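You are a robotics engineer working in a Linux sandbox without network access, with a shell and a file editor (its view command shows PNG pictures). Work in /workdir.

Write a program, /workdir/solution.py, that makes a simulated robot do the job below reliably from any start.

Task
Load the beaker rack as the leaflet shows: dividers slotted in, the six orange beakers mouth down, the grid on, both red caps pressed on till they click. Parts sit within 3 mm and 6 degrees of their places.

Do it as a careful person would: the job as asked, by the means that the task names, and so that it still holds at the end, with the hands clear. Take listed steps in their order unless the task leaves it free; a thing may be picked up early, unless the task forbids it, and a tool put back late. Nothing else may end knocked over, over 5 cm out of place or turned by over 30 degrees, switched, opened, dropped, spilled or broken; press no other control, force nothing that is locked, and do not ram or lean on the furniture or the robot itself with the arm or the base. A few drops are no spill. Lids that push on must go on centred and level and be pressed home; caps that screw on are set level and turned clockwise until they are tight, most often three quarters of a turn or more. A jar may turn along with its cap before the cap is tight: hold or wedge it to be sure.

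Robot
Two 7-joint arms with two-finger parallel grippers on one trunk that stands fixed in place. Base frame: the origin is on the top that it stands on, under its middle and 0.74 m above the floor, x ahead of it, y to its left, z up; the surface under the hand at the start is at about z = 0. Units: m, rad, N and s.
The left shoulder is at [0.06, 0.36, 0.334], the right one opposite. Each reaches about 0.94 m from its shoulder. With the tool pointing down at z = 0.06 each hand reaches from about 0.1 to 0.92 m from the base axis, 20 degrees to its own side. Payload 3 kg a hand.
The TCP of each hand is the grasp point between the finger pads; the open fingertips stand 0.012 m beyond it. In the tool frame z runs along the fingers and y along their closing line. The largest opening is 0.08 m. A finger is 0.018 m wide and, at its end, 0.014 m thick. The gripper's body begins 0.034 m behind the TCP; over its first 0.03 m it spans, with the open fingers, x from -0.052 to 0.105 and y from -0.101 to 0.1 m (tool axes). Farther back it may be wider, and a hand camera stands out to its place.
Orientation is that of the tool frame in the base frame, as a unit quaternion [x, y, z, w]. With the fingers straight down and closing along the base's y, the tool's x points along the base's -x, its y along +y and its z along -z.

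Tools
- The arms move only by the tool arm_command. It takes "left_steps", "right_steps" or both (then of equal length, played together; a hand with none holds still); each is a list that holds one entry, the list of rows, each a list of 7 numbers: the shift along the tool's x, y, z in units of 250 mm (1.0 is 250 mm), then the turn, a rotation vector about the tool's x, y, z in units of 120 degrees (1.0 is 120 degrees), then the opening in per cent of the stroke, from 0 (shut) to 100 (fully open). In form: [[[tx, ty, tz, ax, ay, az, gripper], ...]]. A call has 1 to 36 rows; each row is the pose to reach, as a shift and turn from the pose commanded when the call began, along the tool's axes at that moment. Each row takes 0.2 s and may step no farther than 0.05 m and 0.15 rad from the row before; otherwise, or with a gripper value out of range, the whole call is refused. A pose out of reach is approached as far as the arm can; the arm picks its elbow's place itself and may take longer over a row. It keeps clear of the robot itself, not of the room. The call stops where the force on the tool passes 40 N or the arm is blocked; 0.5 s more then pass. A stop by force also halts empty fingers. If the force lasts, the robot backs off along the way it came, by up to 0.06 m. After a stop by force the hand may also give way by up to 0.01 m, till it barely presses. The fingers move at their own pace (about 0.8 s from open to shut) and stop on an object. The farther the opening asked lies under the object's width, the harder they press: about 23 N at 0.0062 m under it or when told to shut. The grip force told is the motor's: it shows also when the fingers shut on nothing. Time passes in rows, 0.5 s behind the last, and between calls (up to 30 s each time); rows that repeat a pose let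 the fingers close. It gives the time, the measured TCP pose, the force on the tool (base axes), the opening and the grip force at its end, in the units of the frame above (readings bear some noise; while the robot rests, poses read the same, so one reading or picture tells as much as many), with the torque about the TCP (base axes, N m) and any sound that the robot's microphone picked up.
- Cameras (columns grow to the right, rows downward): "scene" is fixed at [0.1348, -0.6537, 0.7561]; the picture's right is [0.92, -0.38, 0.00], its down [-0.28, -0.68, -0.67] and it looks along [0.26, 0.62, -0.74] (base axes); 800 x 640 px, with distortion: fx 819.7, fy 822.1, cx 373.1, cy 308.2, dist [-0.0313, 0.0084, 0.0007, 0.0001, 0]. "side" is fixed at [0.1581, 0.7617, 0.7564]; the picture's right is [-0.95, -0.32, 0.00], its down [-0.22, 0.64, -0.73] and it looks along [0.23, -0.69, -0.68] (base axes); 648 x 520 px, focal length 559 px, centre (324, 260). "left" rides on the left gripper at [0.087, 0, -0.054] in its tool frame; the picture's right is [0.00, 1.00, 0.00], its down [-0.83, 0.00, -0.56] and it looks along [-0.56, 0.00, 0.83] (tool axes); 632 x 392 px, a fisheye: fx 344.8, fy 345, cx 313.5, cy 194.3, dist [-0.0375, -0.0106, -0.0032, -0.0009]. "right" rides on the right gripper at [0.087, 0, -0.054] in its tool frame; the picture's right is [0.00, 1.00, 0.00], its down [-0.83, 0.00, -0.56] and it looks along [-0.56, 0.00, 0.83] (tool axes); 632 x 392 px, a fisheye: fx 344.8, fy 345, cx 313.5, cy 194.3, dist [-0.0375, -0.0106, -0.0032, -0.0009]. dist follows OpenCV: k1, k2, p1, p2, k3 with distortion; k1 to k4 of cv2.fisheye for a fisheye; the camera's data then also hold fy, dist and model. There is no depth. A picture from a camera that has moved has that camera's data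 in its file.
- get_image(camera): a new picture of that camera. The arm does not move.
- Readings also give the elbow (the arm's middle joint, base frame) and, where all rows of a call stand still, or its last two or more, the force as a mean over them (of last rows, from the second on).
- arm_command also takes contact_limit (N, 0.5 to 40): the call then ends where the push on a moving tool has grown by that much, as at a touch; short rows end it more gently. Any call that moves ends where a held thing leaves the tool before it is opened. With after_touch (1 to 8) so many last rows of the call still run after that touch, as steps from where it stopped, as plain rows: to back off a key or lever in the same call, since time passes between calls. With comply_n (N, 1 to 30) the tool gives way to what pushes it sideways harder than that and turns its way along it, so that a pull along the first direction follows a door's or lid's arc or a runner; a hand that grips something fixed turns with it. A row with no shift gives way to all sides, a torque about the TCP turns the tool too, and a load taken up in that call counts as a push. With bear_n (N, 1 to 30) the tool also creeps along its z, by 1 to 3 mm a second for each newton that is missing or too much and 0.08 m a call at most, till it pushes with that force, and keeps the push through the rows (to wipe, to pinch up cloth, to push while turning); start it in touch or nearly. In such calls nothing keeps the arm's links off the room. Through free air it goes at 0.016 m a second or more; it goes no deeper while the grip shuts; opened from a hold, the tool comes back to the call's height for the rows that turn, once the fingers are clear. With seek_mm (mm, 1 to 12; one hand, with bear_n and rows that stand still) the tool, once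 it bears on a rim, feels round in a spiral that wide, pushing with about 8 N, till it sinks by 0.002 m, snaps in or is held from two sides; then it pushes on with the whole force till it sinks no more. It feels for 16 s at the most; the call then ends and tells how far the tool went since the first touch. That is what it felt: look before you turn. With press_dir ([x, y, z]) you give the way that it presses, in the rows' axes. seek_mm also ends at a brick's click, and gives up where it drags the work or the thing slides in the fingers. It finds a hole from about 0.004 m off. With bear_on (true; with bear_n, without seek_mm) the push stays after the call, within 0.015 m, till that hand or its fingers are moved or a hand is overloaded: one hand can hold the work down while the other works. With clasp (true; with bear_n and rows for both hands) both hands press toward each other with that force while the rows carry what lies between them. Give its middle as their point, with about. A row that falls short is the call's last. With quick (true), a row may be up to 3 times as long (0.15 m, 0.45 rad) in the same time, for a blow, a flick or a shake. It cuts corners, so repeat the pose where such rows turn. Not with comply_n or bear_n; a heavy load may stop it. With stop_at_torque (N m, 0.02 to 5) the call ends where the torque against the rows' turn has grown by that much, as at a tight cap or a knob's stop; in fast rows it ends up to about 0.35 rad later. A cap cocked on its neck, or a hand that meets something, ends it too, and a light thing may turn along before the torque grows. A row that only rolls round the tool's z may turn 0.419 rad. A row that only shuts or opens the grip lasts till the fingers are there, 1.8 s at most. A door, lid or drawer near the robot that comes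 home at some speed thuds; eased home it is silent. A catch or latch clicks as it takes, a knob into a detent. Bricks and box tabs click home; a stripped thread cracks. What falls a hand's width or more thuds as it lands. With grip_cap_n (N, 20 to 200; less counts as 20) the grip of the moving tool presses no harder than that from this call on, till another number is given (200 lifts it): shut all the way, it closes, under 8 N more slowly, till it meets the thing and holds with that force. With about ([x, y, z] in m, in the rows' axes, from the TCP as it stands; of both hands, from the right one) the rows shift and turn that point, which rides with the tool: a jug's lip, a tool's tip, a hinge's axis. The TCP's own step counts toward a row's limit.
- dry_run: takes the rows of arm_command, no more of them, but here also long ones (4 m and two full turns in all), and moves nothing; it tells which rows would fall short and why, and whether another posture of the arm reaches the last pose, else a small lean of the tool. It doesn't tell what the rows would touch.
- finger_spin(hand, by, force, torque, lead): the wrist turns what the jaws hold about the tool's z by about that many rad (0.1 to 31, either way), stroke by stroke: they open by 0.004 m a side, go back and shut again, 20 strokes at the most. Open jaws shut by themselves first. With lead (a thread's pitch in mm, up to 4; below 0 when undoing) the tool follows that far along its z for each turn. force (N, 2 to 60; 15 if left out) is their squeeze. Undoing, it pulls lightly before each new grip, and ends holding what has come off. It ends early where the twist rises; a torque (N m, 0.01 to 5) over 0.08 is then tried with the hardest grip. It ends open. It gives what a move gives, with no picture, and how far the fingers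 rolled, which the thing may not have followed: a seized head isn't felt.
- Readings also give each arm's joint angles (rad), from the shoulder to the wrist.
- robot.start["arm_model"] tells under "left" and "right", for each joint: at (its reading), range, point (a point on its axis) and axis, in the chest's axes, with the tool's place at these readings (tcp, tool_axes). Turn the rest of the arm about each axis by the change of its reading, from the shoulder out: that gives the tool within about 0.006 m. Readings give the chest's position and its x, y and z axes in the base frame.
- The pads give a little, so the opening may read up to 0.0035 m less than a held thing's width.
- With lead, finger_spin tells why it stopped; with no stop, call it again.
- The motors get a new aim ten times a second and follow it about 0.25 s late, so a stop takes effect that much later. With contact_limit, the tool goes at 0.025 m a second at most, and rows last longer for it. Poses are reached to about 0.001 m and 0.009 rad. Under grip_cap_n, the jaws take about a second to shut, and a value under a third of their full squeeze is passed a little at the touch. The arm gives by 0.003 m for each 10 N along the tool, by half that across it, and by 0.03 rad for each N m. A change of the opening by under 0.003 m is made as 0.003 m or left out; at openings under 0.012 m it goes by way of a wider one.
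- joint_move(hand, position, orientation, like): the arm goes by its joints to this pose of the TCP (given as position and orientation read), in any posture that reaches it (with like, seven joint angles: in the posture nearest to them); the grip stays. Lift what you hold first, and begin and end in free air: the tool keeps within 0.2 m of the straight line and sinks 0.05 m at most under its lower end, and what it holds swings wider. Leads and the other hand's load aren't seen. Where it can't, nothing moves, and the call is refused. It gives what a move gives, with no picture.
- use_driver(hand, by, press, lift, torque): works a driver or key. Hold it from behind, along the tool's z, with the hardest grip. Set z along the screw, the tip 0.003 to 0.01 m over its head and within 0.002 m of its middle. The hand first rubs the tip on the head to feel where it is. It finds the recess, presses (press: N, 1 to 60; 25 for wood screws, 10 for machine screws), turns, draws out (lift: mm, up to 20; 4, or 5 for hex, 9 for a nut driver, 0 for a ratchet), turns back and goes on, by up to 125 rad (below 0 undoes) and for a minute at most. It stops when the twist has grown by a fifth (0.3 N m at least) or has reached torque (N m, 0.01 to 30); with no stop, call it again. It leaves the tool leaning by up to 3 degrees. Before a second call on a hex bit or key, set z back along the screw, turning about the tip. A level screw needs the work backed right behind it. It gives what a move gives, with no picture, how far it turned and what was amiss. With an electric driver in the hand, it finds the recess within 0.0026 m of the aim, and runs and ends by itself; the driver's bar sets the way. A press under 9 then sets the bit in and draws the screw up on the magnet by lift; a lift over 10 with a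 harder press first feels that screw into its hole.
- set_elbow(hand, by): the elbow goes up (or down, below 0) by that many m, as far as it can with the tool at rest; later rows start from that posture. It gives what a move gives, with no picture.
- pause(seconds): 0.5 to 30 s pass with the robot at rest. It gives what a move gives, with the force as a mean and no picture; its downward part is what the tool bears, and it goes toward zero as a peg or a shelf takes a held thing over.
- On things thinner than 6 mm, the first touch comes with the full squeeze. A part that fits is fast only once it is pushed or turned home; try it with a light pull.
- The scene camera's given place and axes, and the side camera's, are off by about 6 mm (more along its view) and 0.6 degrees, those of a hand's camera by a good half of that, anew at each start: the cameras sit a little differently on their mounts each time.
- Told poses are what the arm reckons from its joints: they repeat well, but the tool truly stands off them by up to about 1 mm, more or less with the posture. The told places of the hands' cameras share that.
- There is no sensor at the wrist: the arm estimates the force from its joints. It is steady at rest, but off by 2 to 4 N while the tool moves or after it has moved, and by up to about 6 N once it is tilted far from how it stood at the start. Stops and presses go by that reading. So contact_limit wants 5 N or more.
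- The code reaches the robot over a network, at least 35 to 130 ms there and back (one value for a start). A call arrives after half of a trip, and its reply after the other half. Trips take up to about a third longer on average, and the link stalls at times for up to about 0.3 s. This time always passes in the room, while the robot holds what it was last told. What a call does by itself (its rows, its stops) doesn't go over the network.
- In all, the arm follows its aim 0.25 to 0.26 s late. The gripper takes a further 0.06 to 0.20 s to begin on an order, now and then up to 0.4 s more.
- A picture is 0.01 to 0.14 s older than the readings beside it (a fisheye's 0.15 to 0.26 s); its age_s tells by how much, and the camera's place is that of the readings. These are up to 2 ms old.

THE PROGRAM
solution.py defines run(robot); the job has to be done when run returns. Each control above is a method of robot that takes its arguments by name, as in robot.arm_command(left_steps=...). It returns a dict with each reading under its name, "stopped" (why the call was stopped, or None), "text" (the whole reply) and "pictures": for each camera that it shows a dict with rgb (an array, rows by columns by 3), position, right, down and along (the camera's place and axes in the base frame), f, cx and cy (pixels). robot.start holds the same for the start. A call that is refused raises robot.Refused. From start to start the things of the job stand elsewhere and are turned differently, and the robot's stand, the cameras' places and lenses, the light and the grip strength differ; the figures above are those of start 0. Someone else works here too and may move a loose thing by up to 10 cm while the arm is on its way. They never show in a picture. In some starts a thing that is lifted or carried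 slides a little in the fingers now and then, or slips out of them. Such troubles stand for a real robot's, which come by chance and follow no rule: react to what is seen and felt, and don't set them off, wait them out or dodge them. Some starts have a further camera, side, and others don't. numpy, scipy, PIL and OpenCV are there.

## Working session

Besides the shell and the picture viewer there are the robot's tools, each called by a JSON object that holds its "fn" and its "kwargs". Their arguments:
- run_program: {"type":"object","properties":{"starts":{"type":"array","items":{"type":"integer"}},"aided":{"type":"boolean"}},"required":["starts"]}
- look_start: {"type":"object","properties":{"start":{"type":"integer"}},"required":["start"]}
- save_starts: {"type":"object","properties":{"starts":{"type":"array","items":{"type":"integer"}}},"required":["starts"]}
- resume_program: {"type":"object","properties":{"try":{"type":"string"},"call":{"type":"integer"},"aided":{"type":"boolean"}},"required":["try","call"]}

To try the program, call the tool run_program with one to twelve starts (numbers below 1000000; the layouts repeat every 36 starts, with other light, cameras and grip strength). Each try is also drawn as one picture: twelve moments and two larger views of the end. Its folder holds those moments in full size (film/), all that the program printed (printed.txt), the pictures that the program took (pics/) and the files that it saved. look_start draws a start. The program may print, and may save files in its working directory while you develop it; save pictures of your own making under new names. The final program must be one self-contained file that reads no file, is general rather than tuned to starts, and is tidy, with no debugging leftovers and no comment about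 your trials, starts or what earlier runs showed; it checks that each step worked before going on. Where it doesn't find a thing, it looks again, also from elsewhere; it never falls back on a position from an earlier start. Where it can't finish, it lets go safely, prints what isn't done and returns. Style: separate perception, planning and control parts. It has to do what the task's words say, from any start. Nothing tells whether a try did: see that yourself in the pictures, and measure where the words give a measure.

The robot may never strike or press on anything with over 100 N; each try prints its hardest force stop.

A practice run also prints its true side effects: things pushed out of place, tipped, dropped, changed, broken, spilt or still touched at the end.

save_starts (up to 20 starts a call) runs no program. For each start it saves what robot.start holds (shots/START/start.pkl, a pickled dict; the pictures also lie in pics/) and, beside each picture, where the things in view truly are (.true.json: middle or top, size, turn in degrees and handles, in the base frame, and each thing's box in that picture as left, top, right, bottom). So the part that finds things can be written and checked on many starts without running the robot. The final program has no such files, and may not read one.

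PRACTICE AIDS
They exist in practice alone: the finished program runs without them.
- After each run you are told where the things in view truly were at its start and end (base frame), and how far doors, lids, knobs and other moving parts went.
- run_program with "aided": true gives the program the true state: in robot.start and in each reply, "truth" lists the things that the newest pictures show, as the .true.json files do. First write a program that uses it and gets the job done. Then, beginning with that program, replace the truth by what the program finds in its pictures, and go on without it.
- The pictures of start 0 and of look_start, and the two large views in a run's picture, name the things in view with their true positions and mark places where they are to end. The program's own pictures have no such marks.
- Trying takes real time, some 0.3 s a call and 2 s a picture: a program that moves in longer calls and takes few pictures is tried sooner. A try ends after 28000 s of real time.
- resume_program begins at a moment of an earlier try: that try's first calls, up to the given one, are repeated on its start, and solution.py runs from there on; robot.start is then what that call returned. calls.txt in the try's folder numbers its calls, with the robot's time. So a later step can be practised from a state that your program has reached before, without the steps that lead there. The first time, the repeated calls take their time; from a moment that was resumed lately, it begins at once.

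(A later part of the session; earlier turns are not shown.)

```bash
cd /workdir; cat src/40_planning.py
```

```text
# =============================================================================
# Planning
# =============================================================================

JOINT_MARGINS = np.array([0.1, 0.1, 0.1, 0.03, 0.1, 0.12, 0.2])
STRETCHED_ELBOW = 0.95
LINK_RADIUS = 0.06
RAISED_POSTURES = ((-0.3, 0, 2.5, 0, 0.95), (-0.45, 0, 2.3, 0, 1.3), (-0.7, 0, 2.3, 0, 1.55))
STRIDE, SWING = 0.035, 0.13
HEADROOM = 0.034
SWING_MARGIN, GLIDE_MARGIN = 0.03, 0.012
BACK_OFF = 0.03
HUB = np.array([0.36, 0, 0])
STEEP = 0.45
TIGHT = 0.0015
ROOMY = 1.8
ARM_MARGIN = 0.022


class Arm:
    """The kinematics of one arm, with its elbow kept above the line to the wrist."""

    def __init__(self, start, side):
        model = start["arm_model"][side]
        chest = pose(start["chest position"], np.array(start["chest axes"]).T)
        self.rest = np.array(model["at"])
        self.limits = np.array(model["range"])
        self.points = apply(chest, model["point"])
        self.axes = unit(np.array(model["axis"]) @ chest[:3, :3].T)
        self.tool = chest @ pose(model["tcp"], np.array(model["tool_axes"]).T)
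        self.spins = np.zeros((7, 1, 4, 4))     # how each joint's turn moves a point
        self.spins[:, 0, :3, :3] = np.cross(np.eye(3), self.axes[:, None])
        self.spins[:, 0, :3, 3] = np.cross(self.points, self.axes)
        self.shoulder = self.points[1]
        self.sense = np.sign(self.axes[0, 2])   # the arms are mirror images of each other

    def forward(self, angles):
        """Tool poses, joint points and joint axes for rows of joint angles."""
        turns = (angles - self.rest).T[..., None, None]
        joints = np.eye(4) + np.sin(turns) * self.spins + (1 - np.cos(turns)) * (self.spins @ self.spins)
        frames = np.stack(list(itertools.accumulate(joints, np.matmul)), 1)
        points, axes = ((frames[..., :3, :3] @ vectors[..., None])[..., 0] for vectors in (self.points, self.axes))
        return frames[:, -1] @ self.tool, points + frames[..., :3, 3], axes

    def azimuth(self, points):
        away = np.asarray(points)[..., :2] - self.shoulder[:2]
        return np.arctan2(away[..., 1], away[..., 0])

    def solve(self, poses):
        """Joint angles for the poses, and by how much they stay inside their limits."""
        poses = np.asarray(poses)
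        azimuth = self.azimuth(poses[:, :3, 3])
        angles = np.tile([0, 0.1, 0, 2.2, 0, 0.8, 0], (len(poses), 1))
        angles[:, 0] = self.sense * azimuth
        angles[:, 6] = self.sense * (azimuth - np.arctan2(-poses[:, 0, 1], poses[:, 1, 1]))
        moving = [0, 1, 3, 4, 5, 6]
        for _ in range(20):
            tools, points, axes = self.forward(angles)
            spin = np.cross(tools[:, :3, :3], poses[:, :3, :3], axis=1).sum(2) / 2
            error = np.c_[(poses - tools)[:, :3, 3], 0.3 * spin]
            if np.abs(error).max() < 1e-6:
                break
            rows = np.concatenate([np.cross(axes, tools[:, None, :3, 3] - points), 0.3 * axes], 2)
            rows = rows[:, moving]
            normal = rows @ rows.transpose(0, 2, 1) + 1e-4 * np.eye(6)
            step = np.linalg.solve(normal, rows @ error[:, :, None])[:, :, 0]
            angles[:, moving] += step / np.maximum(1, np.abs(step).max(1, keepdims=True) / 0.4)
            angles[:, 3] = np.clip(angles[:, 3], 0.6, 3.3)
        middle = self.limits[6].mean()
        angles[:, 6] = wrap(angles[:, 6] - middle) + middle
        room = np.minimum(angles - self.limits[:, 0], self.limits[:, 1] - angles) - JOINT_MARGINS
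        room = np.minimum(room.min(1), angles[:, 3] - STRETCHED_ELBOW)
        return angles, np.where(np.abs(tools - poses).max((1, 2)) < 1e-3, room, -1)

    def sweep(self, postures):
        """Rows of joint angles after the first posture through the others, in steps that the tool may take."""
        fine = np.vstack([np.linspace(a, b, 20, endpoint=False) for a, b in zip(postures, postures[1:])] + postures[-1:])
        tools = self.forward(fine)[0]
        turned = Rotation.from_matrix(tools[:, :3, :3])
        steps = np.max([np.linalg.norm(np.diff(tools[:, :3, 3], axis=0), axis=1) / STRIDE,
                        (turned[1:] * turned[:-1].inv()).magnitude() / SWING,
                        np.abs(np.diff(fine, axis=0)).max(1) / (1.5 * SWING)], axis=0)
        way = np.r_[0, np.cumsum(steps + 1e-4)]
        return np.array([np.interp(way[-1] * ease(way[-1]), way, joint) for joint in fine.T]).T

    def balls(self, angles):
        """Centres of the balls that cover the links; the first six cover the upper arm."""
        tools, points, axes = self.forward(angles)
        shoulder, upper, elbow, wrist, flange = (points[:, k] for k in (1, 2, 3, 4, 6))
        forearm, inward, along = -self.sense * axes[:, 4], self.sense * axes[:, 5], tools[:, :3, 2]
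        centres = [shoulder + side * axes[:, 1] for side in (0, 0.072, -0.072)]
        centres += [shoulder + part * (upper - shoulder) for part in (0.33, 0.62, 0.9)]
        centres += [elbow + side * axes[:, 3] for side in (0.055, -0.055)]
        centres += [wrist + back * forearm for back in (0.32, 0.25, 0.18)]
        centres += [wrist + 0.1 * forearm + 0.06 * inward, wrist + 0.072 * inward, wrist]
        centres += [flange - back * along for back in (0.05, 0.135)]
        return np.stack(centres, 1)

    def solids(self, angles, opening, margin=ARM_MARGIN):
        angles = np.array([angles])
        hand = placed(hand_solids(opening), self.forward(angles)[0][0])
        return grown(hand + [Solid.ball(centre, LINK_RADIUS) for centre in self.balls(angles)[0]], margin)


def slab(height):
    return Solid.box((-1, 2), (-2, 2), (-1, height))


def nearest(clouds, solids, ample=0.04):
    """For each cloud of points the distance to the nearest solid, up to `ample`."""
    points = np.ascontiguousarray(clouds.reshape(-1, 3).T)
    distances = np.full(points.shape[1], ample)
    bounds = np.array([solid.bounds for solid in solids]) + [[-ample], [ample]]
    for k in np.flatnonzero(((bounds[:, 0] < points.max(1)) & (bounds[:, 1] > points.min(1))).all(1)):
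        close = np.flatnonzero(((points > bounds[k, 0, :, None]) & (points < bounds[k, 1, :, None])).all(0))
        if len(close):
            distances[close] = np.minimum(distances[close], solids[k].distance(points[:, close].T))
    return distances.reshape(len(clouds), -1).min(1)


@dataclass
class Space:
    """What one arm has to keep clear of, and what it carries (in the tool frame)."""

    arm: Arm
    obstacles: list
    opening: float = STROKE
    load: list = field(default_factory=list)

    @cached_property
    def skin(self):
        return np.vstack([hand_skin(round(self.opening, 3))] + [solid.skin(0.012) for solid in self.load])

    def free(self, angles):
        """For each row of joint angles, the distance to the nearest obstacle."""
        links = nearest(self.arm.balls(angles)[:, 8:], self.obstacles, 0.1) - LINK_RADIUS
        return np.minimum(nearest(carried(self.skin, self.arm.forward(angles)[0]), self.obstacles), links)

    def clearance(self, poses):
        """For each pose: the room left to the joints, and to the obstacles."""
        angles, room = self.arm.solve(poses)
        free = np.full(len(angles), -1.0)
        if (room > 0).any():
            free[room > 0] = self.free(angles[room > 0])
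        return room, free

    def route(self, start, goal, margin):
        """Postures that lead clear of everything from the start's joint angles to the goal's pose, or None."""
        (end,), (room,) = self.arm.solve([goal])
        ends = np.array([start, end])
        first, last = self.free(ends)
        if room < 0 or last < 0:
            return None
        for postures in self._detours(ends):
            angles = self.arm.sweep([start, *postures, end])
            rows = np.arange(len(angles))
            needed = np.minimum(margin, np.minimum(first + 0.003 * rows, last + 0.003 * rows[::-1]) - 0.003)
            if (self.free(angles) > needed).all():
                return [*postures, end]
        return None

    def _detours(self, ends):
        """Postures to pass between the two ends, from none to the widest detour."""
        yield []
        tools = self.arm.forward(ends)[0]
        inward = unit((HUB - tools[:, :3, 3]) * (1, 1, 0))
        for rise, aside in ((0.03, 0), (0.06, 0), (0.03, 0.06), (0.1, 0), (0.06, 0.12), (0.16, 0), (0.12, 0.2), (0.24, 0)):
            angles, room = self.arm.solve([pose(rise * Z + aside * way) @ tool for way, tool in zip(inward, tools)])
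            yield from (angles[:1][room[:1] > 0], angles[1:][room[1:] > 0], angles[room > 0])
        for posture in RAISED_POSTURES:
            raised = np.c_[ends[:, :1], [posture] * 2, ends[:, 6:]]
            yield from ([raised.mean(0)], raised[:1], raised[1:], raised)


def ease(count):
    """Fractions of a way of `count` full steps, with a gentle start and end."""
    steps = np.array([0.4] + [1.0] * max(0, math.ceil(count - 0.8)) + [0.4])
    return np.cumsum(steps) / steps.sum()


def line(start, goal, stride):
    """Poses along the straight way from start to goal."""
    step = untwist(inverse(start) @ goal)
    count = max(np.linalg.norm(step[:3]) / stride, np.linalg.norm(step[3:]) / SWING)
    return [start @ twist(step * part) for part in ease(count)]


def parking(arm):
    """Where a hand waits out of the other's way."""
    sign = np.sign(arm.shoulder[1])
    return shift(0.33, 0.66 * sign, 0.34) @ downward(45 * DEGREE * sign)


# ---- where to look from -----------------------------------------------------

def gaze(target, yaw, pitch, distance, aim=(0, 0)):
    """The tool pose that has the target at that distance from its camera, at the aim in its picture."""
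    tool = downward(yaw, pitch)
    tool[:3, 3] = target - apply(tool @ CAMERA_MOUNT, distance * unit(np.r_[aim, 1]))
    return tool


def vantages(space, target, distance, aside=False):
    """Clear tool poses from which the camera sees the target: in the middle, or also to a side."""
    aims = ((0, 0), (0.75, 0), (-0.75, 0), (0.6, 0.3), (-0.6, 0.3)) if aside else ((0, 0),)
    poses = np.array([gaze(target, yaw * DEGREE, pitch * DEGREE, reach * distance, aim)
                      for yaw in range(0, 360, 15) for pitch in (-10, 5, 20, 32)
                      for reach in (1, 1.15, 1.35, 1.6) for aim in aims])
    room, free = space.clearance(poses)
    return poses[(room > 0.08) & (free > HEADROOM)]


def viewpoints(poses, space, camera, points, blockers, count, taken=()):
    """Those of the tool poses that show the points best, from directions unlike each other and those taken."""
    points = points[::len(points) // 40 + 1]
    target = points.mean(0)
    eyes = (poses @ camera.mount)[:, :3, 3] - target
    blockers = [solid for solid in blockers if solid.distance(target) < 0.3]
    shown = np.array([Viewpoint(camera, tool, space.opening).past(space.load).shows(points, blockers).mean()
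                      for tool in poses])
    broadside = (unit(eyes) @ np.linalg.inv(np.cov(points.T) + 1e-5 * np.eye(3)) * unit(eyes)).sum(1)
    merit = 1.5 * shown - 3 * np.linalg.norm(eyes, axis=1) + 0.2 * np.log(broadside)
    directions, chosen = [unit(apply(tool, camera.mount[:3, 3]) - target) for tool in taken], []
    for _ in range(count):
        apart = np.min([np.linalg.norm(unit(eyes) - direction, axis=1) for direction in directions] or [0], axis=0)
        chosen.append(np.argmax(merit + np.minimum(apart, 0.9)))
        directions.append(unit(eyes[chosen[-1]]))
    return by_roll(poses[sorted(set(chosen))], space.arm)


def spread_out(poses, arm, count):
    """Some of the tool poses that differ most in their turn."""
    turned = Rotation.from_matrix(poses[:, :3, :3])
    low = 3 * poses[:, 2, 3]
    chosen = [np.argmin(low)]
    while len(chosen) < count:
        apart = np.min([(turned * turned[k].inv()).magnitude() for k in chosen], axis=0)
        chosen.append(np.argmax(apart - low))
    return by_roll(poses[sorted(set(chosen))], arm)


def by_roll(poses, arm):
    return poses[np.argsort(arm.solve(poses)[0][:, 6])]


# ---- how to hold things -----------------------------------------------------

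@dataclass(eq=False)
class Grip:
    """A tool pose in the frame of a thing, the thing's width there, and how awkward it is.

    With `graze` the fingertips go down to what the thing lies on.
    """

    tool: np.ndarray
    width: float
    cost: float = 0.0
    graze: bool = False

    @property
    def taking(self):
        return min(STROKE, self.width + (0.012 if self.graze else 0.015))

    @property
    def leaving(self):
        return min(STROKE, max(0.014, self.width + 0.008))


def fitting(shape, grips):
    """The grips in which the hand stays clear of the thing itself."""
    return [grip for grip in grips
            if nearest(apply(grip.tool, hand_skin(round(grip.leaving, 3)))[None], shape.solids)[0] > 0.0005]


@cache
def usual_grips(shape):
    """The grips from above."""
    holds = {LONG_DIVIDER: [(x, 0.049, 0, DIVIDER_THICKNESS, 20 * abs(x)) for x in (0, 0.012, -0.012, 0.05, -0.05)],
             SHORT_DIVIDER: [(sign * x, 0.05, 0, DIVIDER_THICKNESS, 25 * x)
                             for x in (0.018, 0.027, 0.036) for sign in (1, -1)],
             BEAKER: [(0, 0.074, 0, 0.048, 0), (0, 0.081, 0, 0.048, 0.9)],
             GRID: [(0, 0.021, math.pi / 2, 0.06, 0), (0, 0.021, 0, 0.012, 0.3)],
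             CAP: [(0, 0.016, 0, 0.02, 0), (0, 0.021, 0, 0.02, 1.3)]}[shape]
    grips = []
    for (x, z, yaw, width, cost), pitch in itertools.product(holds, [*range(-40, 40, 8), *range(40, 57, 4)]):
        tool = downward(yaw, pitch * DEGREE)
        dip = lowest(tool, skin_of(finger_solids(width), 1)) + FINGERTIP
        toll = (pitch / 40) ** 2 + max(0, -pitch / 120)
        grips.append(Grip(shift(x, 0, z - dip * (shape is CAP)) @ tool, width, cost + toll))
    return fitting(shape, grips)


@cache
def other_grips(shape):
    """The grips for things that have fallen over."""
    sweep = [downward(0, pitch * DEGREE) for pitch in range(0, 360, 15)]
    if shape.round:
        holds = {BEAKER: [(0.068, 0, 0.048), (0.055, 0.006, 0.05), (0.04, 0.014, 0.051), (0.015, 0.006, 0.054)],
                 CAP: [(0.01, 0.004, 0.02), (0.01, 0.007, 0.02), (0.012, 0.009, 0.02)]}[shape]
        return fitting(shape, [Grip(shift(z=z) @ tool @ shift(z=-back), width, 1) for z, back, width in holds for tool in sweep])
    if shape is GRID:
        return []
    half, middle = shape.solids[0].half[0] - 0.008, DIVIDER_HEIGHT / 2
    stations = np.linspace(-half, half, 9)
    rim = [(x, z) for x in stations for z in (0.007, DIVIDER_HEIGHT - 0.007)] + [(half, middle), (-half, middle)]
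    grips = [Grip(shift(x, 0, z) @ tool, DIVIDER_THICKNESS, 0.8 + 8 * abs(x)) for x, z in rim for tool in sweep]
    for x, pitch, roll, flip in itertools.product(stations, (0, 15, -15, 30, -30), (0, 9, -9, 18, -18), (0, math.pi)):
        tool = shift(x, 0, middle) @ turn(X, math.pi / 2) @ downward(flip) @ turn(Y, pitch * DEGREE) @ turn(X, roll * DEGREE)
        tips = apply(tool, [(along, across, FINGERTIP) for along in (0.009, -0.009) for across in (middle, -middle)])
        depth = tips[:, 1].reshape(2, 2).max(0).min() - DIVIDER_THICKNESS / 2
        grips.append(Grip(shift(y=-depth) @ tool, DIVIDER_HEIGHT * math.cos(roll * DEGREE),
                          1 + 8 * abs(x) + 0.05 * abs(pitch) + 0.05 * abs(roll), graze=True))
    return fitting(shape, grips)


@cache
def spins(shape):
    """The turns about its own axis that leave a thing as it is."""
    return np.array([turn(Z, angle) for angle in np.arange(0, 2 * math.pi - 0.01, shape.symmetry or 10 * DEGREE)])


def backed_off(tools, distance):
    """The tools drawn back along their pads, as steeply upward as that goes."""
    closing = tools[..., :3, 1]
    backed = tools.copy()
    backed[..., :3, 3] += distance * unit(Z - closing * closing[..., 2:])
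    return backed


def lowest(tools, skin):
    return (tools[..., 2, :3] @ skin.T).min(-1) + tools[..., 2, 3]


def hovering(tools, skin, height):
    """The tools backed off and raised until the skin passes over that height."""
    raised = backed_off(tools, BACK_OFF)
    raised[..., 2, 3] += np.maximum(0, height + HEADROOM - lowest(raised, skin))
    return raised


# ---- what to do next --------------------------------------------------------

@dataclass(eq=False)
class Take:
    """An arm's hold on a thing; `tool` is the grip's pose with the spin that suits the thing where it is."""

    side: str
    thing: Thing
    grip: Grip
    tool: np.ndarray = None
    mark: float = 0.0


@dataclass(eq=False)
class Move:
    """A thing's way to a pose: into its place, to the other hand's grip, or else onto the table."""

    take: Take
    goal: np.ndarray
    mark: float
    place: Place = None
    partner: Grip = None


def best(options):
    return max(options, key=lambda option: option.mark, default=None)


def opposite(side):
    return SIDES[1 - SIDES.index(side)]


class Planner:
    """Chooses things, arms, grips and goals."""

    def __init__(self, arms, bench):
        self.arms, self.bench = arms, bench
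        self.parked = {side: arm.solids(arm.solve([parking(arm)])[0][0], STROKE) for side, arm in arms.items()}
        self.shunned = []

    def shun(self, side, tool):
        """Remember a pose at which an arm met with trouble."""
        self.shunned.append((side, tool))

    def next_move(self, shape):
        """The best thing of a shape to take next, and where to bring it."""
        things = self.bench.lying(shape)
        things = [thing for thing in things if self.bench.on_rack(thing)] or things
        usual = self.takes(things, usual_grips(shape))
        return self.seating(usual) or self.roundabout(usual + self.takes(things, other_grips(shape)))

    def roundabout(self, takes):
        if takes and takes[0].thing.shape.round:
            return self.relay(takes)
        return self.seating(takes) or self.handover(takes)

    def rate(self, side, shape, poses, grips, jaws, near):
        """Marks (grips by poses of a thing) for the room that a hand has among the near solids, and on its way."""
        arm, bench = self.arms[side], self.bench
        tools = poses[None] @ np.array([grip.tool for grip in grips])[:, None]
        marks = np.full(tools.shape[:2], -np.inf)
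        steep = tools[..., 2, 2] < -STEEP
        room = np.full(marks.shape, -1.0)
        if steep.any():
            room[steep] = arm.solve(tools[steep])[1]
        near, height = near + [slab(0)], bench.height()
        high = [slab(height), *bench.tall(), *self.parked[opposite(side)]]
        for row in np.flatnonzero((room > 0).any(1)):
            grip, columns = grips[row], np.flatnonzero(room[row] > 0)
            there = backed_off(tools[row, columns], 0.004 * grip.graze)
            low = Space(arm, near, getattr(grip, jaws))
            free = nearest(carried(low.skin, there), near, 0.02)
            if not (free > TIGHT).any():
                continue
            columns, there, free = (values[free > TIGHT] for values in (columns, there, free))
            above = Space(arm, high, STROKE, placed(shape.solids, inverse(grip.tool)))
            top = hovering(there, above.skin, height)
            free = np.minimum(free, low.clearance(there)[1])
            for passed in (backed_off(there, BACK_OFF / 2), backed_off(there, BACK_OFF), (there + top) / 2):
                free = np.minimum(free, nearest(carried(low.skin, passed), near, 0.02))
                local = np.linalg.inv(poses[columns]) @ passed
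                free[nearest(carried(low.skin, local), shape.solids) < 0] = -1
            top_room, top_free = above.clearance(top)
            least = np.minimum(room[row, columns], top_room)
            mark = 2 * np.minimum(free / 0.008, 1) + np.minimum(least / 0.25, 1) + 5 * np.minimum(free, 0.02) + 0.1 * least
            mark -= np.maximum(0, np.linalg.norm(there[:, :3, 3] - arm.shoulder, axis=1) - 0.55)
            marks[row, columns] = np.where((free > TIGHT) & (top_room > 0.02) & (top_free > 0.012), mark, -np.inf)
        for tool in (tool for troubled, tool in self.shunned if troubled == side):
            apart = np.linalg.norm(tools[..., :3, :3] - tool[:3, :3], axis=(2, 3))
            marks -= 1.2 * np.exp(-(apart / 0.6) ** 2) * (np.linalg.norm((tools - tool)[..., :3, 3], axis=2) < 0.03)
        return marks

    def takes(self, things, grips, without=()):
        """For each arm, thing and grip the best spin, the best first."""
        found = []
        for side, thing in itertools.product(self.arms, things if grips else []):
            turned = spins(thing.shape)
            marks = self.rate(side, thing.shape, thing.pose @ turned, grips, "taking", self.bench.solids(thing, *without))
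            found += [Take(side, thing, grip, turned[row.argmax()] @ grip.tool, row.max() - grip.cost)
                      for grip, row in zip(grips, marks) if row.max() > -np.inf]
        return sorted(found, key=lambda take: -take.mark)

    def moves(self, takes, poses, without=(), place=None):
        """For the takes that can leave their thing at one of the poses, the best of those poses.

        At a place in the rack it is better if the camera faces the rack's middle.
        """
        found = []
        for side in self.arms:
            own = [take for take in takes if take.side == side]
            grips = list(dict.fromkeys(take.grip for take in own))
            if own:
                near = self.bench.solids(*(take.thing for take in own), *without)
                marks = self.rate(side, own[0].thing.shape, poses, grips, "leaving", near)
                tools = poses[None] @ np.array([grip.tool for grip in grips])[:, None]
                outward = ((tools[..., :3, 3] - self.bench.rack.middle) * tools[..., :3, 0]).sum(-1)
                rows = dict(zip(grips, marks + 3 * outward.clip(-0.1, 0.1) * bool(place)))
                found += [Move(take, poses[rows[take.grip].argmax()], take.mark + rows[take.grip].max(), place)
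                          for take in own if rows[take.grip].max() > -np.inf]
        return found

    def due(self, shape, without):
        """The vacant places, but for those whose part would hem in another of them."""
        bench, places = self.bench, self.bench.vacant(shape)

        def access(place, filled):
            near = bench.solids(*without) + [s for other in filled if other is not place for s in bench.part(other).solids]
            poses = bench.part(place).pose @ spins(shape)
            return max(self.rate(side, shape, poses, usual_grips(shape), "leaving", near).max() for side in self.arms)

        needs = {place: min(ROOMY, access(place, []) - 0.3)
                 for place in places if len(places) > 1 and access(place, places) < ROOMY}
        return [place for place in places
                if all(place is other or access(other, [place]) >= need for other, need in needs.items())] or places

    def seating(self, takes, without=()):
        """Share out the vacant places among the things, and begin with the hardest pair that is due."""
        if not takes:
            return None
        bench, things = self.bench, list(dict.fromkeys(take.thing for take in takes))
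        staying = [thing for thing in bench.loose if thing not in [*things, *without]]
        places, table = bench.vacant(things[0].shape), []
        for place in places:
            part = bench.part(place)
            open_ = all(thing.distance(part.skin).min() > 0 for thing in staying)
            moves = self.moves(takes, part.pose @ spins(place.shape), without, place) if open_ else []
            table.append([best(move for move in moves if move.take.thing is thing) for thing in things])
        marks = np.array([[move.mark if move else -100 for move in row] for row in table])
        if marks.max() == -100:
            return None
        due = self.due(things[0].shape, [*things, *without])
        marks += 20 * np.array([[place in due] for place in places]) - 2 * marks.max(1, keepdims=True).clip(0)
        pairs = [table[row][column] for row, column in zip(*linear_sum_assignment(marks, maximize=True))]
        return min((move for move in pairs if move and move.place in due), key=lambda move: move.mark, default=None)

    def relay(self, takes):
        """Set a round thing down on bare table: upright, or else lying so that it can be stood up next."""
        bench, shape = self.bench, takes[0].thing.shape
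        takes = takes[:40]
        things = [take.thing for take in takes]
        room = np.min([solid.distance(bench.bare + 0.004 * Z) for solid in bench.solids(*set(things))], axis=0)
        reach = np.abs(bench.bare[:, 0] - 0.37) + 0.5 * np.abs(bench.bare[:, 1])
        away = np.linalg.norm(bench.bare - things[0].middle, axis=1)
        order = np.argsort(reach + away - 5 * np.minimum(room, 0.11))
        spots = bench.bare[order[room[order] > 0.055]][:36:2]
        tilts = (-14, 14) if shape is BEAKER else (-24, -12, 12, 24)
        for angles, spot in itertools.product([(0,), tilts], spots):
            move = best(self.moves(takes, rests(shape, spot, angles)))
            gone = [move.take.thing] if move else []
            if move and self.seating(self.takes([Thing(shape, pose(spot))], usual_grips(shape), gone), gone):
                return move
        for spot in spots[:6]:
            for goal in rests(shape, spot, (-93, 93))[::3]:
                move = best(self.moves(takes, goal[None]))
                gone = [move.take.thing] if move else []
                onward = self.takes([Thing(shape, goal)], other_grips(shape), gone) if move else []
                if self.moves(onward, rests(shape, spot, (0, *tilts)), gone):
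                    return move
        return None

    def handover(self, takes):
        """Pass a divider to the other hand, which takes it by its top edge."""
        if not takes or takes[0].thing.shape not in DIVIDERS:
            return None
        shape, gone = takes[0].thing.shape, [take.thing for take in takes]
        grips = usual_grips(shape)
        seats = np.vstack([self.bench.rack.pose @ place.pose @ spins(shape) for place in self.bench.vacant(shape)])
        seat_marks = {side: self.rate(side, shape, seats, grips, "leaving", self.bench.solids(*gone)).max(1)
                      for side in self.arms}
        pairs = []
        for take in takes[:150]:
            holder = placed(hand_solids(take.grip.taking), take.grip.tool)
            for grip, mark in zip(grips, seat_marks[opposite(take.side)]):
                for spin in spins(shape) if mark > -np.inf else ():
                    partner = Grip(spin @ grip.tool, grip.width)
                    free = nearest(apply(partner.tool, hand_skin(partner.taking))[None], holder, 0.02)[0]
                    if free > 0.008:
                        pairs.append(Move(take, None, take.mark + mark - grip.cost + 100 * free, partner=partner))
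        for move in sorted(pairs, key=lambda pair: -pair.mark)[:40]:
            move.goal = self.meeting(move)
            if move.goal is not None:
                return move
        return None

    def meeting(self, move):
        """A pose in the air at which both hands can hold the thing, or None."""
        bench, shape, side = self.bench, move.take.thing.shape, move.take.side
        holder, taker = self.arms[side], self.arms[opposite(side)]
        between = unit(move.take.grip.tool[:3, 2] + move.partner.tool[:3, 2])
        upright = pose(rotation=Rotation.align_vectors([-Z], [between])[0].as_matrix()) @ pose(-shape.middle)
        poses = np.array([shift(x, y, bench.height() + z) @ turn(Z, yaw * DEGREE) @ upright
                          for x in (0.32, 0.4) for y in (-0.12, 0, 0.12) for z in (0.11, 0.16) for yaw in range(0, 360, 15)])
        around = [slab(bench.height()), *bench.tall()]
        held = placed(shape.solids, inverse(move.take.grip.tool))
        rooms = []
        for arm, grip, load in ((holder, move.take.grip, held), (taker, move.partner, [])):
            room, free = Space(arm, around, STROKE, load).clearance(poses @ grip.tool)
            rooms.append(np.where(free > SWING_MARGIN, np.minimum(room, 0.3), -1))
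        room = np.min(rooms, axis=0)
        for index in np.argsort(0.5 * poses[:, 2, 3] - room)[:min(20, np.sum(room > 0.08))]:
            angles = holder.solve([poses[index] @ move.take.grip.tool])[0][0]
            tools = [poses[index] @ move.partner.tool @ shift(z=-back) for back in (0, 0.03, 0.06)]
            approach, reached = taker.solve(tools)
            links = nearest(taker.balls(approach)[:, 6:], holder.solids(angles, STROKE, 0), 0.1) - LINK_RADIUS
            hands = Space(taker, holder.solids(angles, move.take.grip.taking, 0), move.partner.taking).free(approach)
            if reached.min() > 0.03 and links.min() > 0.015 and hands.min() > 0.006:
                return poses[index]
        return None


def rests(shape, spot, angles):
    """Poses of a round thing that touches the table at a spot, leaning by these degrees to all sides."""
    leaning = np.array([turn(Y, angle * DEGREE) @ pose(-shape.middle) for angle in angles])
    leaning[:, 2, 3] -= lowest(leaning, shape.skin)
    return (pose(spot) @ spins(shape)[:, None] @ leaning).reshape(-1, 4, 4)


def resting(matrix):
    """Where a round thing comes to rest that is let go at this pose."""
    return pose(matrix[:3, 3] * (1, 1, 0)) if lean(matrix) < 1 else matrix
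```

```bash
cd /workdir; cat src/50_control.py; cat tools/devlog.py
```

```text
# =============================================================================
# Control
# =============================================================================

ROWS_PER_CALL = 36
ROW_SHIFT = 0.25
ROW_TURN = 120 * DEGREE
TOUCH = 8
WIDE_SWING = 1.6


class Link:
    """The robot's tools, with the newest readings kept."""

    def __init__(self, robot):
        self.robot = robot
        self.readings = robot.start

    def call(self, tool, **arguments):
        try:
            reply = getattr(self.robot, tool)(**arguments)
        except self.robot.Refused as refusal:
            raise Refusal(f"{tool} was refused: {refusal}") from refusal
        if "left_position" in reply:
            self.readings = reply
        return reply


@dataclass(eq=False)
class Load(Thing):
    """A held thing, with its pose in the tool frame."""

    width: float = 0.0
    source: np.ndarray = None   # the pose of the tool when it was taken
    taken: Thing = None         # how it was meant to sit in the fingers
    first: Sighting = None      # how the hand's own camera saw it then
    usual: bool = True          # whether it was taken upright and from above
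    refusals: int = 0           # how often it would not go into its place

    @property
    def grip(self):
        return Grip(inverse(self.pose), self.width)


class Hand:
    """One arm with its gripper and camera."""

    def __init__(self, link, side):
        self.link, self.side = link, side
        self.arm = Arm(link.readings, side)
        self.camera = Camera(link.readings["pictures"][side])
        self.asked = STROKE
        self.load = None
        self.clicked = False

    def reading(self, name):
        return self.link.readings[f"{self.side}_{name}"]

    @property
    def pose(self):
        return pose(self.reading("position"), Rotation.from_quat(self.reading("orientation")).as_matrix())

    @property
    def width(self):
        return self.reading("width")

    @property
    def angles(self):
        return np.array(self.reading("joint angles"))

    def check(self, reply, goal):
        """Raise a setback if the load is gone, or the arm ended astray; tell whether a force stopped it."""
        self.clicked |= any(sound in str(reply.get("heard")) for sound in ("snap", "click"))
        if self.load and ("left the tool" in str(reply["stopped"]) or self.width < 0.5 * self.load.width):
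            load, self.load = self.load, None
            raise Loss(Thing(load.shape, self.pose @ load.pose))
        distance, angle = gap(goal, self.pose)
        if not reply["stopped"] and (distance > 0.012 or angle > 0.08):
            raise Setback(f"the {self.side} arm fell short of its aim")
        return bool(reply["stopped"])

    def follow(self, poses, **options):
        """Go through the poses; tell whether the arm was stopped on the way."""
        poses = list(poses)
        while poses:
            rows, local = [], inverse(self.pose)
            while poses and len(rows) < ROWS_PER_CALL:
                step = untwist(local @ poses[0])
                if np.linalg.norm(step[3:]) > 2.9:
                    break
                rows.append([*step[:3] / ROW_SHIFT, *step[3:] / ROW_TURN, 100 * self.asked / STROKE])
                goal = poses.pop(0)
            steps = {f"{self.side}_steps": [np.array(rows).tolist()]}
            if self.check(self.link.call("arm_command", **steps, **options), goal):
                return True
        return False

    def move(self, poses):
        """Go through the poses in free air, and come to rest."""
        if self.follow([*poses, poses[-1], poses[-1]]):
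            raise Setback(f"the {self.side} arm met something")

    def slide(self, goal, stride=0.025):
        self.move(line(self.pose, goal, stride))

    def trim(self, goal):
        """Slide to the goal, and again while the load is off to a side."""
        for _ in range(4):
            self.slide(goal)
            if np.abs(apply(goal, self.load.skin) - self.held().skin)[:, :2].max() < 0.0006:
                return

    def glide(self, postures):
        """Go by rows along the way that the joints would take through the postures."""
        self.move([*self.arm.forward(self.arm.sweep([self.angles, *postures]))[0]])

    def swing(self, angles):
        """Go by the joints to a posture, or by rows where the robot will not."""
        if abs(angles[0] - self.angles[0]) > WIDE_SWING:
            self.swing((angles + self.angles) / 2)
        goal = self.arm.forward(np.array([angles]))[0][0]
        orientation = Rotation.from_matrix(goal[:3, :3]).as_quat()
        try:
            reply = self.link.call("joint_move", hand=self.side, position=goal[:3, 3].tolist(),
                                   orientation=orientation.tolist(), like=angles.tolist())
        except Refusal:
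            self.glide([angles])
            return
        if self.check(reply, goal):
            raise Setback(f"the {self.side} arm met something")

    def feel(self, goal, limit=TOUCH, stride=0.01):
        """Go slowly toward the goal; tell whether something was touched on the way."""
        return self.follow([*line(self.pose, goal, stride), goal, goal], contact_limit=limit)

    def grip(self, opening, **options):
        self.asked = opening
        self.follow([self.pose] * 3, **options)

    def clasp(self, shape):
        """Shut the fingers on a thing; the thin-walled beakers get a gentle grip."""
        self.grip(0, grip_cap_n=20 if shape is BEAKER else 200)

    def release(self, opening):
        self.load = None
        self.grip(opening)

    def snap(self):
        """A picture from the hand's camera, with the camera's pose as the tool's readings give it."""
        picture = self.link.call("get_image", camera=self.side)["pictures"][self.side]
        axes = np.array([picture["right"], picture["down"], picture["along"]]).T
        turned = Rotation.from_matrix(axes @ CAMERA_MOUNT[:3, :3].T).as_matrix()
        return View(self.camera, picture["rgb"], pose(self.reading("position"), turned), self.width)

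    @property
    def cargo(self):
        """The solids of the load in the tool frame."""
        return self.load.solids if self.load else []

    def held(self):
        """The load where it now is."""
        return Thing(self.load.shape, self.pose @ self.load.pose)

    def solids(self, margin):
        return self.arm.solids(self.angles, self.width, margin) + (self.held().solids if self.load else [])


class Pilot:
    """Moves the hands about over the bench, clear of its things and of each other."""

    def __init__(self, hands, bench):
        self.hands, self.bench = hands, bench

    def other(self, hand):
        return self.hands[opposite(hand.side)]

    def airspace(self, hand):
        other = self.other(hand)
        obstacles = [slab(self.bench.height()), *self.bench.tall(), *other.solids(ARM_MARGIN * self.parked(other))]
        return Space(hand.arm, obstacles, max(hand.width, hand.asked), hand.cargo)

    def travel(self, hand, goal):
        """Go by the joints, which is quick but strays a little; with a load or in a tight spot by rows."""
        space = self.airspace(hand)
        route = space.route(hand.angles, goal, SWING_MARGIN) or space.route(hand.angles, goal, GLIDE_MARGIN)
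        if route is None:
            raise Impasse(f"the {hand.side} hand has no clear way")
        for leg in [route] if hand.load else [[angles] for angles in route]:
            gently = hand.load or space.free(hand.arm.sweep([hand.angles, *leg])).min() < SWING_MARGIN - 0.003
            if gently:
                hand.glide(leg)
            if np.abs(leg[-1] - hand.angles).max() > (0.5 if gently else 0.02):
                hand.swing(leg[-1])

    @staticmethod
    def parked(hand):
        return gap(hand.pose, parking(hand.arm))[0] < 0.02

    def park(self, hand):
        if not self.parked(hand):
            self.withdraw(hand)
            self.travel(hand, parking(hand.arm))

    def above(self, hand, tool, load=None):
        """The pose from which the hand comes down to this pose of its tool."""
        load = load or hand.load
        return hovering(tool, Space(hand.arm, [], STROKE, load.solids if load else []).skin, self.bench.height())

    def withdraw(self, hand):
        """Rise from among the things."""
        skin, height = self.airspace(hand).skin, self.bench.height()
        if lowest(hand.pose, skin) < height + HEADROOM - 0.005:
            start, top = hand.pose, hovering(hand.pose, skin, height)
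            middle = backed_off(start, BACK_OFF)
            hand.move(line(start, middle, 0.008) + line(middle, top, 0.02))

    def look_from(self, hand, tool):
        self.travel(hand, tool)
        hand.move([hand.pose])
        return hand.snap().past(hand.cargo)

    def tour(self, hand, tools):
        """Views from those of the tool poses to which there is a clear way."""
        views = []
        for tool in tools:
            with contextlib.suppress(Impasse):
                views.append(self.look_from(hand, tool))
        return views

    def look_at(self, hand, points, blockers, distance, count, taken=(), aside=False):
        """Views of the points from several directions."""
        space = self.airspace(hand)
        options = vantages(space, points.mean(0), distance, aside or bool(hand.load))
        if not len(options):
            return []
        blockers = blockers + self.other(hand).solids(0)
        return self.tour(hand, viewpoints(options, space, hand.camera, points, blockers, count, taken))

    def onlooker(self, target, distance):
        """The hand that has the most places to look at the target from, with the other one parked."""
        around = [slab(self.bench.height()), *self.bench.tall()]
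        hand = max(self.hands.values(),
                   key=lambda hand: len(vantages(Space(hand.arm, around), target, distance)) * (1.5 - self.parked(hand) / 2))
        self.park(self.other(hand))
        self.withdraw(hand)
        hand.asked = STROKE
        hand.move([hand.pose])
        return hand


# ---- development wrapper: records the calls of a try -------------------------
_real_run = run
_NOTES = []
_T0 = __import__("time").time()
np.set_printoptions(precision=1, suppress=True, linewidth=200)


def tw(matrix):
    return "[" + " ".join("%.1f" % v for v in untwist(matrix) * np.repeat([1e3, 57.3], 3)) + "]"


def between(first, second, frame=None):
    frame = first if frame is None else frame
    return tw(inverse(frame) @ second @ inverse(first) @ frame)


def extra(reply):
    usual = ("left", "right", "chest", "time", "pictures", "truth", "text", "stops so far")
    return {k: str(v)[11:62] if k == "stopped" else v for k, v in reply.items() if not k.startswith(usual + ("stopped in",)) and v is not None}


def note(*items):
    def show(t):
        if isinstance(t, Thing):
            return "%s(%.4f %.4f %.4f y%.1f l%.1f s%.2f)" % (t.shape.name, *t.pose[:3, 3], np.degrees(heading(t.pose)), np.degrees(lean(t.pose)), t.support)
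        return "%.4g" % t if isinstance(t, float) else str(t)
    _NOTES.append("#%d " % (len(REC.log) - 1) + " ".join(map(show, items)))


class _Recorder:
    def __init__(self, robot):
        self._robot, self.start, self.Refused, self.log = robot, robot.start, robot.Refused, []
        self.log.append(("start", {}, self._slim(robot.start)))
        globals()["REC"] = self

    def _slim(self, reply):
        out = {k: v for k, v in reply.items() if k != "pictures"}
        out["pictures"] = {c: {k: v for k, v in p.items() if k != "rgb"} for c, p in reply.get("pictures", {}).items()}
        if "truth" in reply:
            self.truth = reply["truth"]
        return out

    def __getattr__(self, name):
        def call(**kw):
            try:
                reply = getattr(self._robot, name)(**kw)
            except self._robot.Refused as e:
                self.log.append((name, kw, {"refused": str(e)}))
                note("REFUSED", str(e)[:200])
                raise
            self.log.append((name, kw, self._slim(reply)))
            if name != "get_image" and extra(reply):
                note("    >", extra(reply))
            return reply
        return call


STATES = {}
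SHAPES = {s.name: s for s in (RACK, STAND, LEAFLET, *ORDER)}
RESUME = None
KINDS = None
DROPS = {}   # shape name -> chance per carry
#DROPS#


def snapshot(job):
    b, T = job.bench, lambda t: t and (t.shape.name, t.pose)
    loads = {s: dict(vars(h.load), shape=h.load.shape.name, taken=T(h.load.taken), first=None) for s, h in job.hands.items() if h.load}
    STATES[len(REC.log) - 1] = dict(
        table=b.table, bare=b.bare, leaflets=[T(t) for t in b.leaflets], rack=T(b.rack), stand=T(b.stand), loose=[T(t) for t in b.loose],
        seated={PLACES.index(p): v for p, v in b.seated.items()}, shunned=list(job.planner.shunned), loads=loads,
        lost={k.name: v for k, v in job.lost.items()}, start={k: v for k, v in REC.start.items() if k in ("arm_model", "chest position", "chest axes")},
        hands={s: (h.camera.mount, h.camera.gains, h.asked) for s, h in job.hands.items()})


def restore(job):
    s, b, T = RESUME, job.bench, lambda t: t and Thing(SHAPES[t[0]], t[1])
    b.table, b.bare, b.leaflets, b.rack, b.stand = s["table"], s["bare"], [T(t) for t in s["leaflets"]], T(s["rack"]), T(s["stand"])
    b.loose, b.seated, b.unknown_height = [T(t) for t in s["loose"]], {PLACES[k]: v for k, v in s["seated"].items()}, 0
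    job.planner.shunned, job.lost = s["shunned"], {SHAPES[k]: v for k, v in s["lost"].items()}
    for side, hand in job.hands.items():
        hand.camera.mount, hand.camera.gains, hand.asked = s["hands"][side]
        if side in s["loads"]:
            d = s["loads"][side]
            hand.load = Load(**dict(d, shape=SHAPES[d["shape"]], taken=T(d["taken"])))


_load = Job.load
Job.load = lambda self, shape: _load(self, shape) if KINDS is None or shape.name in KINDS else None


def run(robot):
    import pickle, traceback
    rec = _Recorder(robot)
    if RESUME:
        rec.start = dict(rec.start, **RESUME["start"], pictures={s: robot.get_image(camera=s)["pictures"][s] for s in SIDES})
        rec.log[0] = ("start", {}, rec._slim(rec.start))
        Job.survey = restore
    try:
        _real_run(rec)
    except Exception:
        note(traceback.format_exc())
        raise
    finally:
        import time
        note("wall %.0f cpu %.0f" % (time.time() - _T0, time.process_time()))
        pickle.dump(rec.log, open("log.pkl", "wb"))
        pickle.dump(STATES, open("states.pkl", "wb"))
        open("notes.txt", "w").write("\n".join(_NOTES) + "\n")


# ---- forced drops, to practise the recoveries ----------------------------------
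_follow = Hand.follow
_STATE = {"rng": None, "load": None, "rows": None, "count": {}}


def _dropping(self, poses, **options):
    poses = list(poses)
    if _STATE["rng"] is None:
        _STATE["rng"] = np.random.default_rng(int(1e4 * abs(sum(REC.start["left_position"]) + 7 * sum(REC.start["right_position"]))) + sum(int(p["rgb"].sum()) for p in REC.start["pictures"].values()))
    rng = _STATE["rng"]
    if self.load is not None and self.load is not _STATE["load"] and self.asked == 0:
        name = self.load.shape.name
        _STATE["load"] = self.load
        fresh = self.load.usual and _STATE["count"].get(name, 0) < DROPS.get("most", 1) and abs(self.pose[2, 3] - self.load.source[2, 3]) < 0.001 and not getattr(self.load, "nudged", False)
        _STATE["rows"] = int(rng.integers(4, 26)) if fresh and rng.random() < DROPS.get(name, 0) else None
    if self.load is None or options:
        _STATE["rows"] = None if "contact_limit" in options else _STATE["rows"]
    if self.load is None or _STATE["rows"] is None or options or self.pose[2, 3] + 0.004 > poses[-1][2, 3] and len(poses) < 7:
        return _follow(self, poses, **options)
    k = _STATE["rows"]
    if k >= len(poses):
        _STATE["rows"] -= len(poses)
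        return _follow(self, poses, **options)
    _STATE["rows"] = None
    load = self.load
    _STATE["count"][load.shape.name] = _STATE["count"].get(load.shape.name, 0) + 1
    local, part = inverse(self.pose), poses[:min(k + 3, 34)]
    rows = [[*untwist(local @ p)[:3] / ROW_SHIFT, *untwist(local @ p)[3:] / ROW_TURN, 0 if i < len(part) - 3 else min(100, 100 * (self.width + 0.01) / STROKE)] for i, p in enumerate(part)]
    self.link.call("arm_command", **{f"{self.side}_steps": [np.array(rows).tolist()]})
    note("FORCED DROP", load.shape.name, self.pose[:3, 3] * 1000)
    self.load = None
    raise Loss(Thing(load.shape, self.pose @ load.pose))


Hand.follow = _dropping
```

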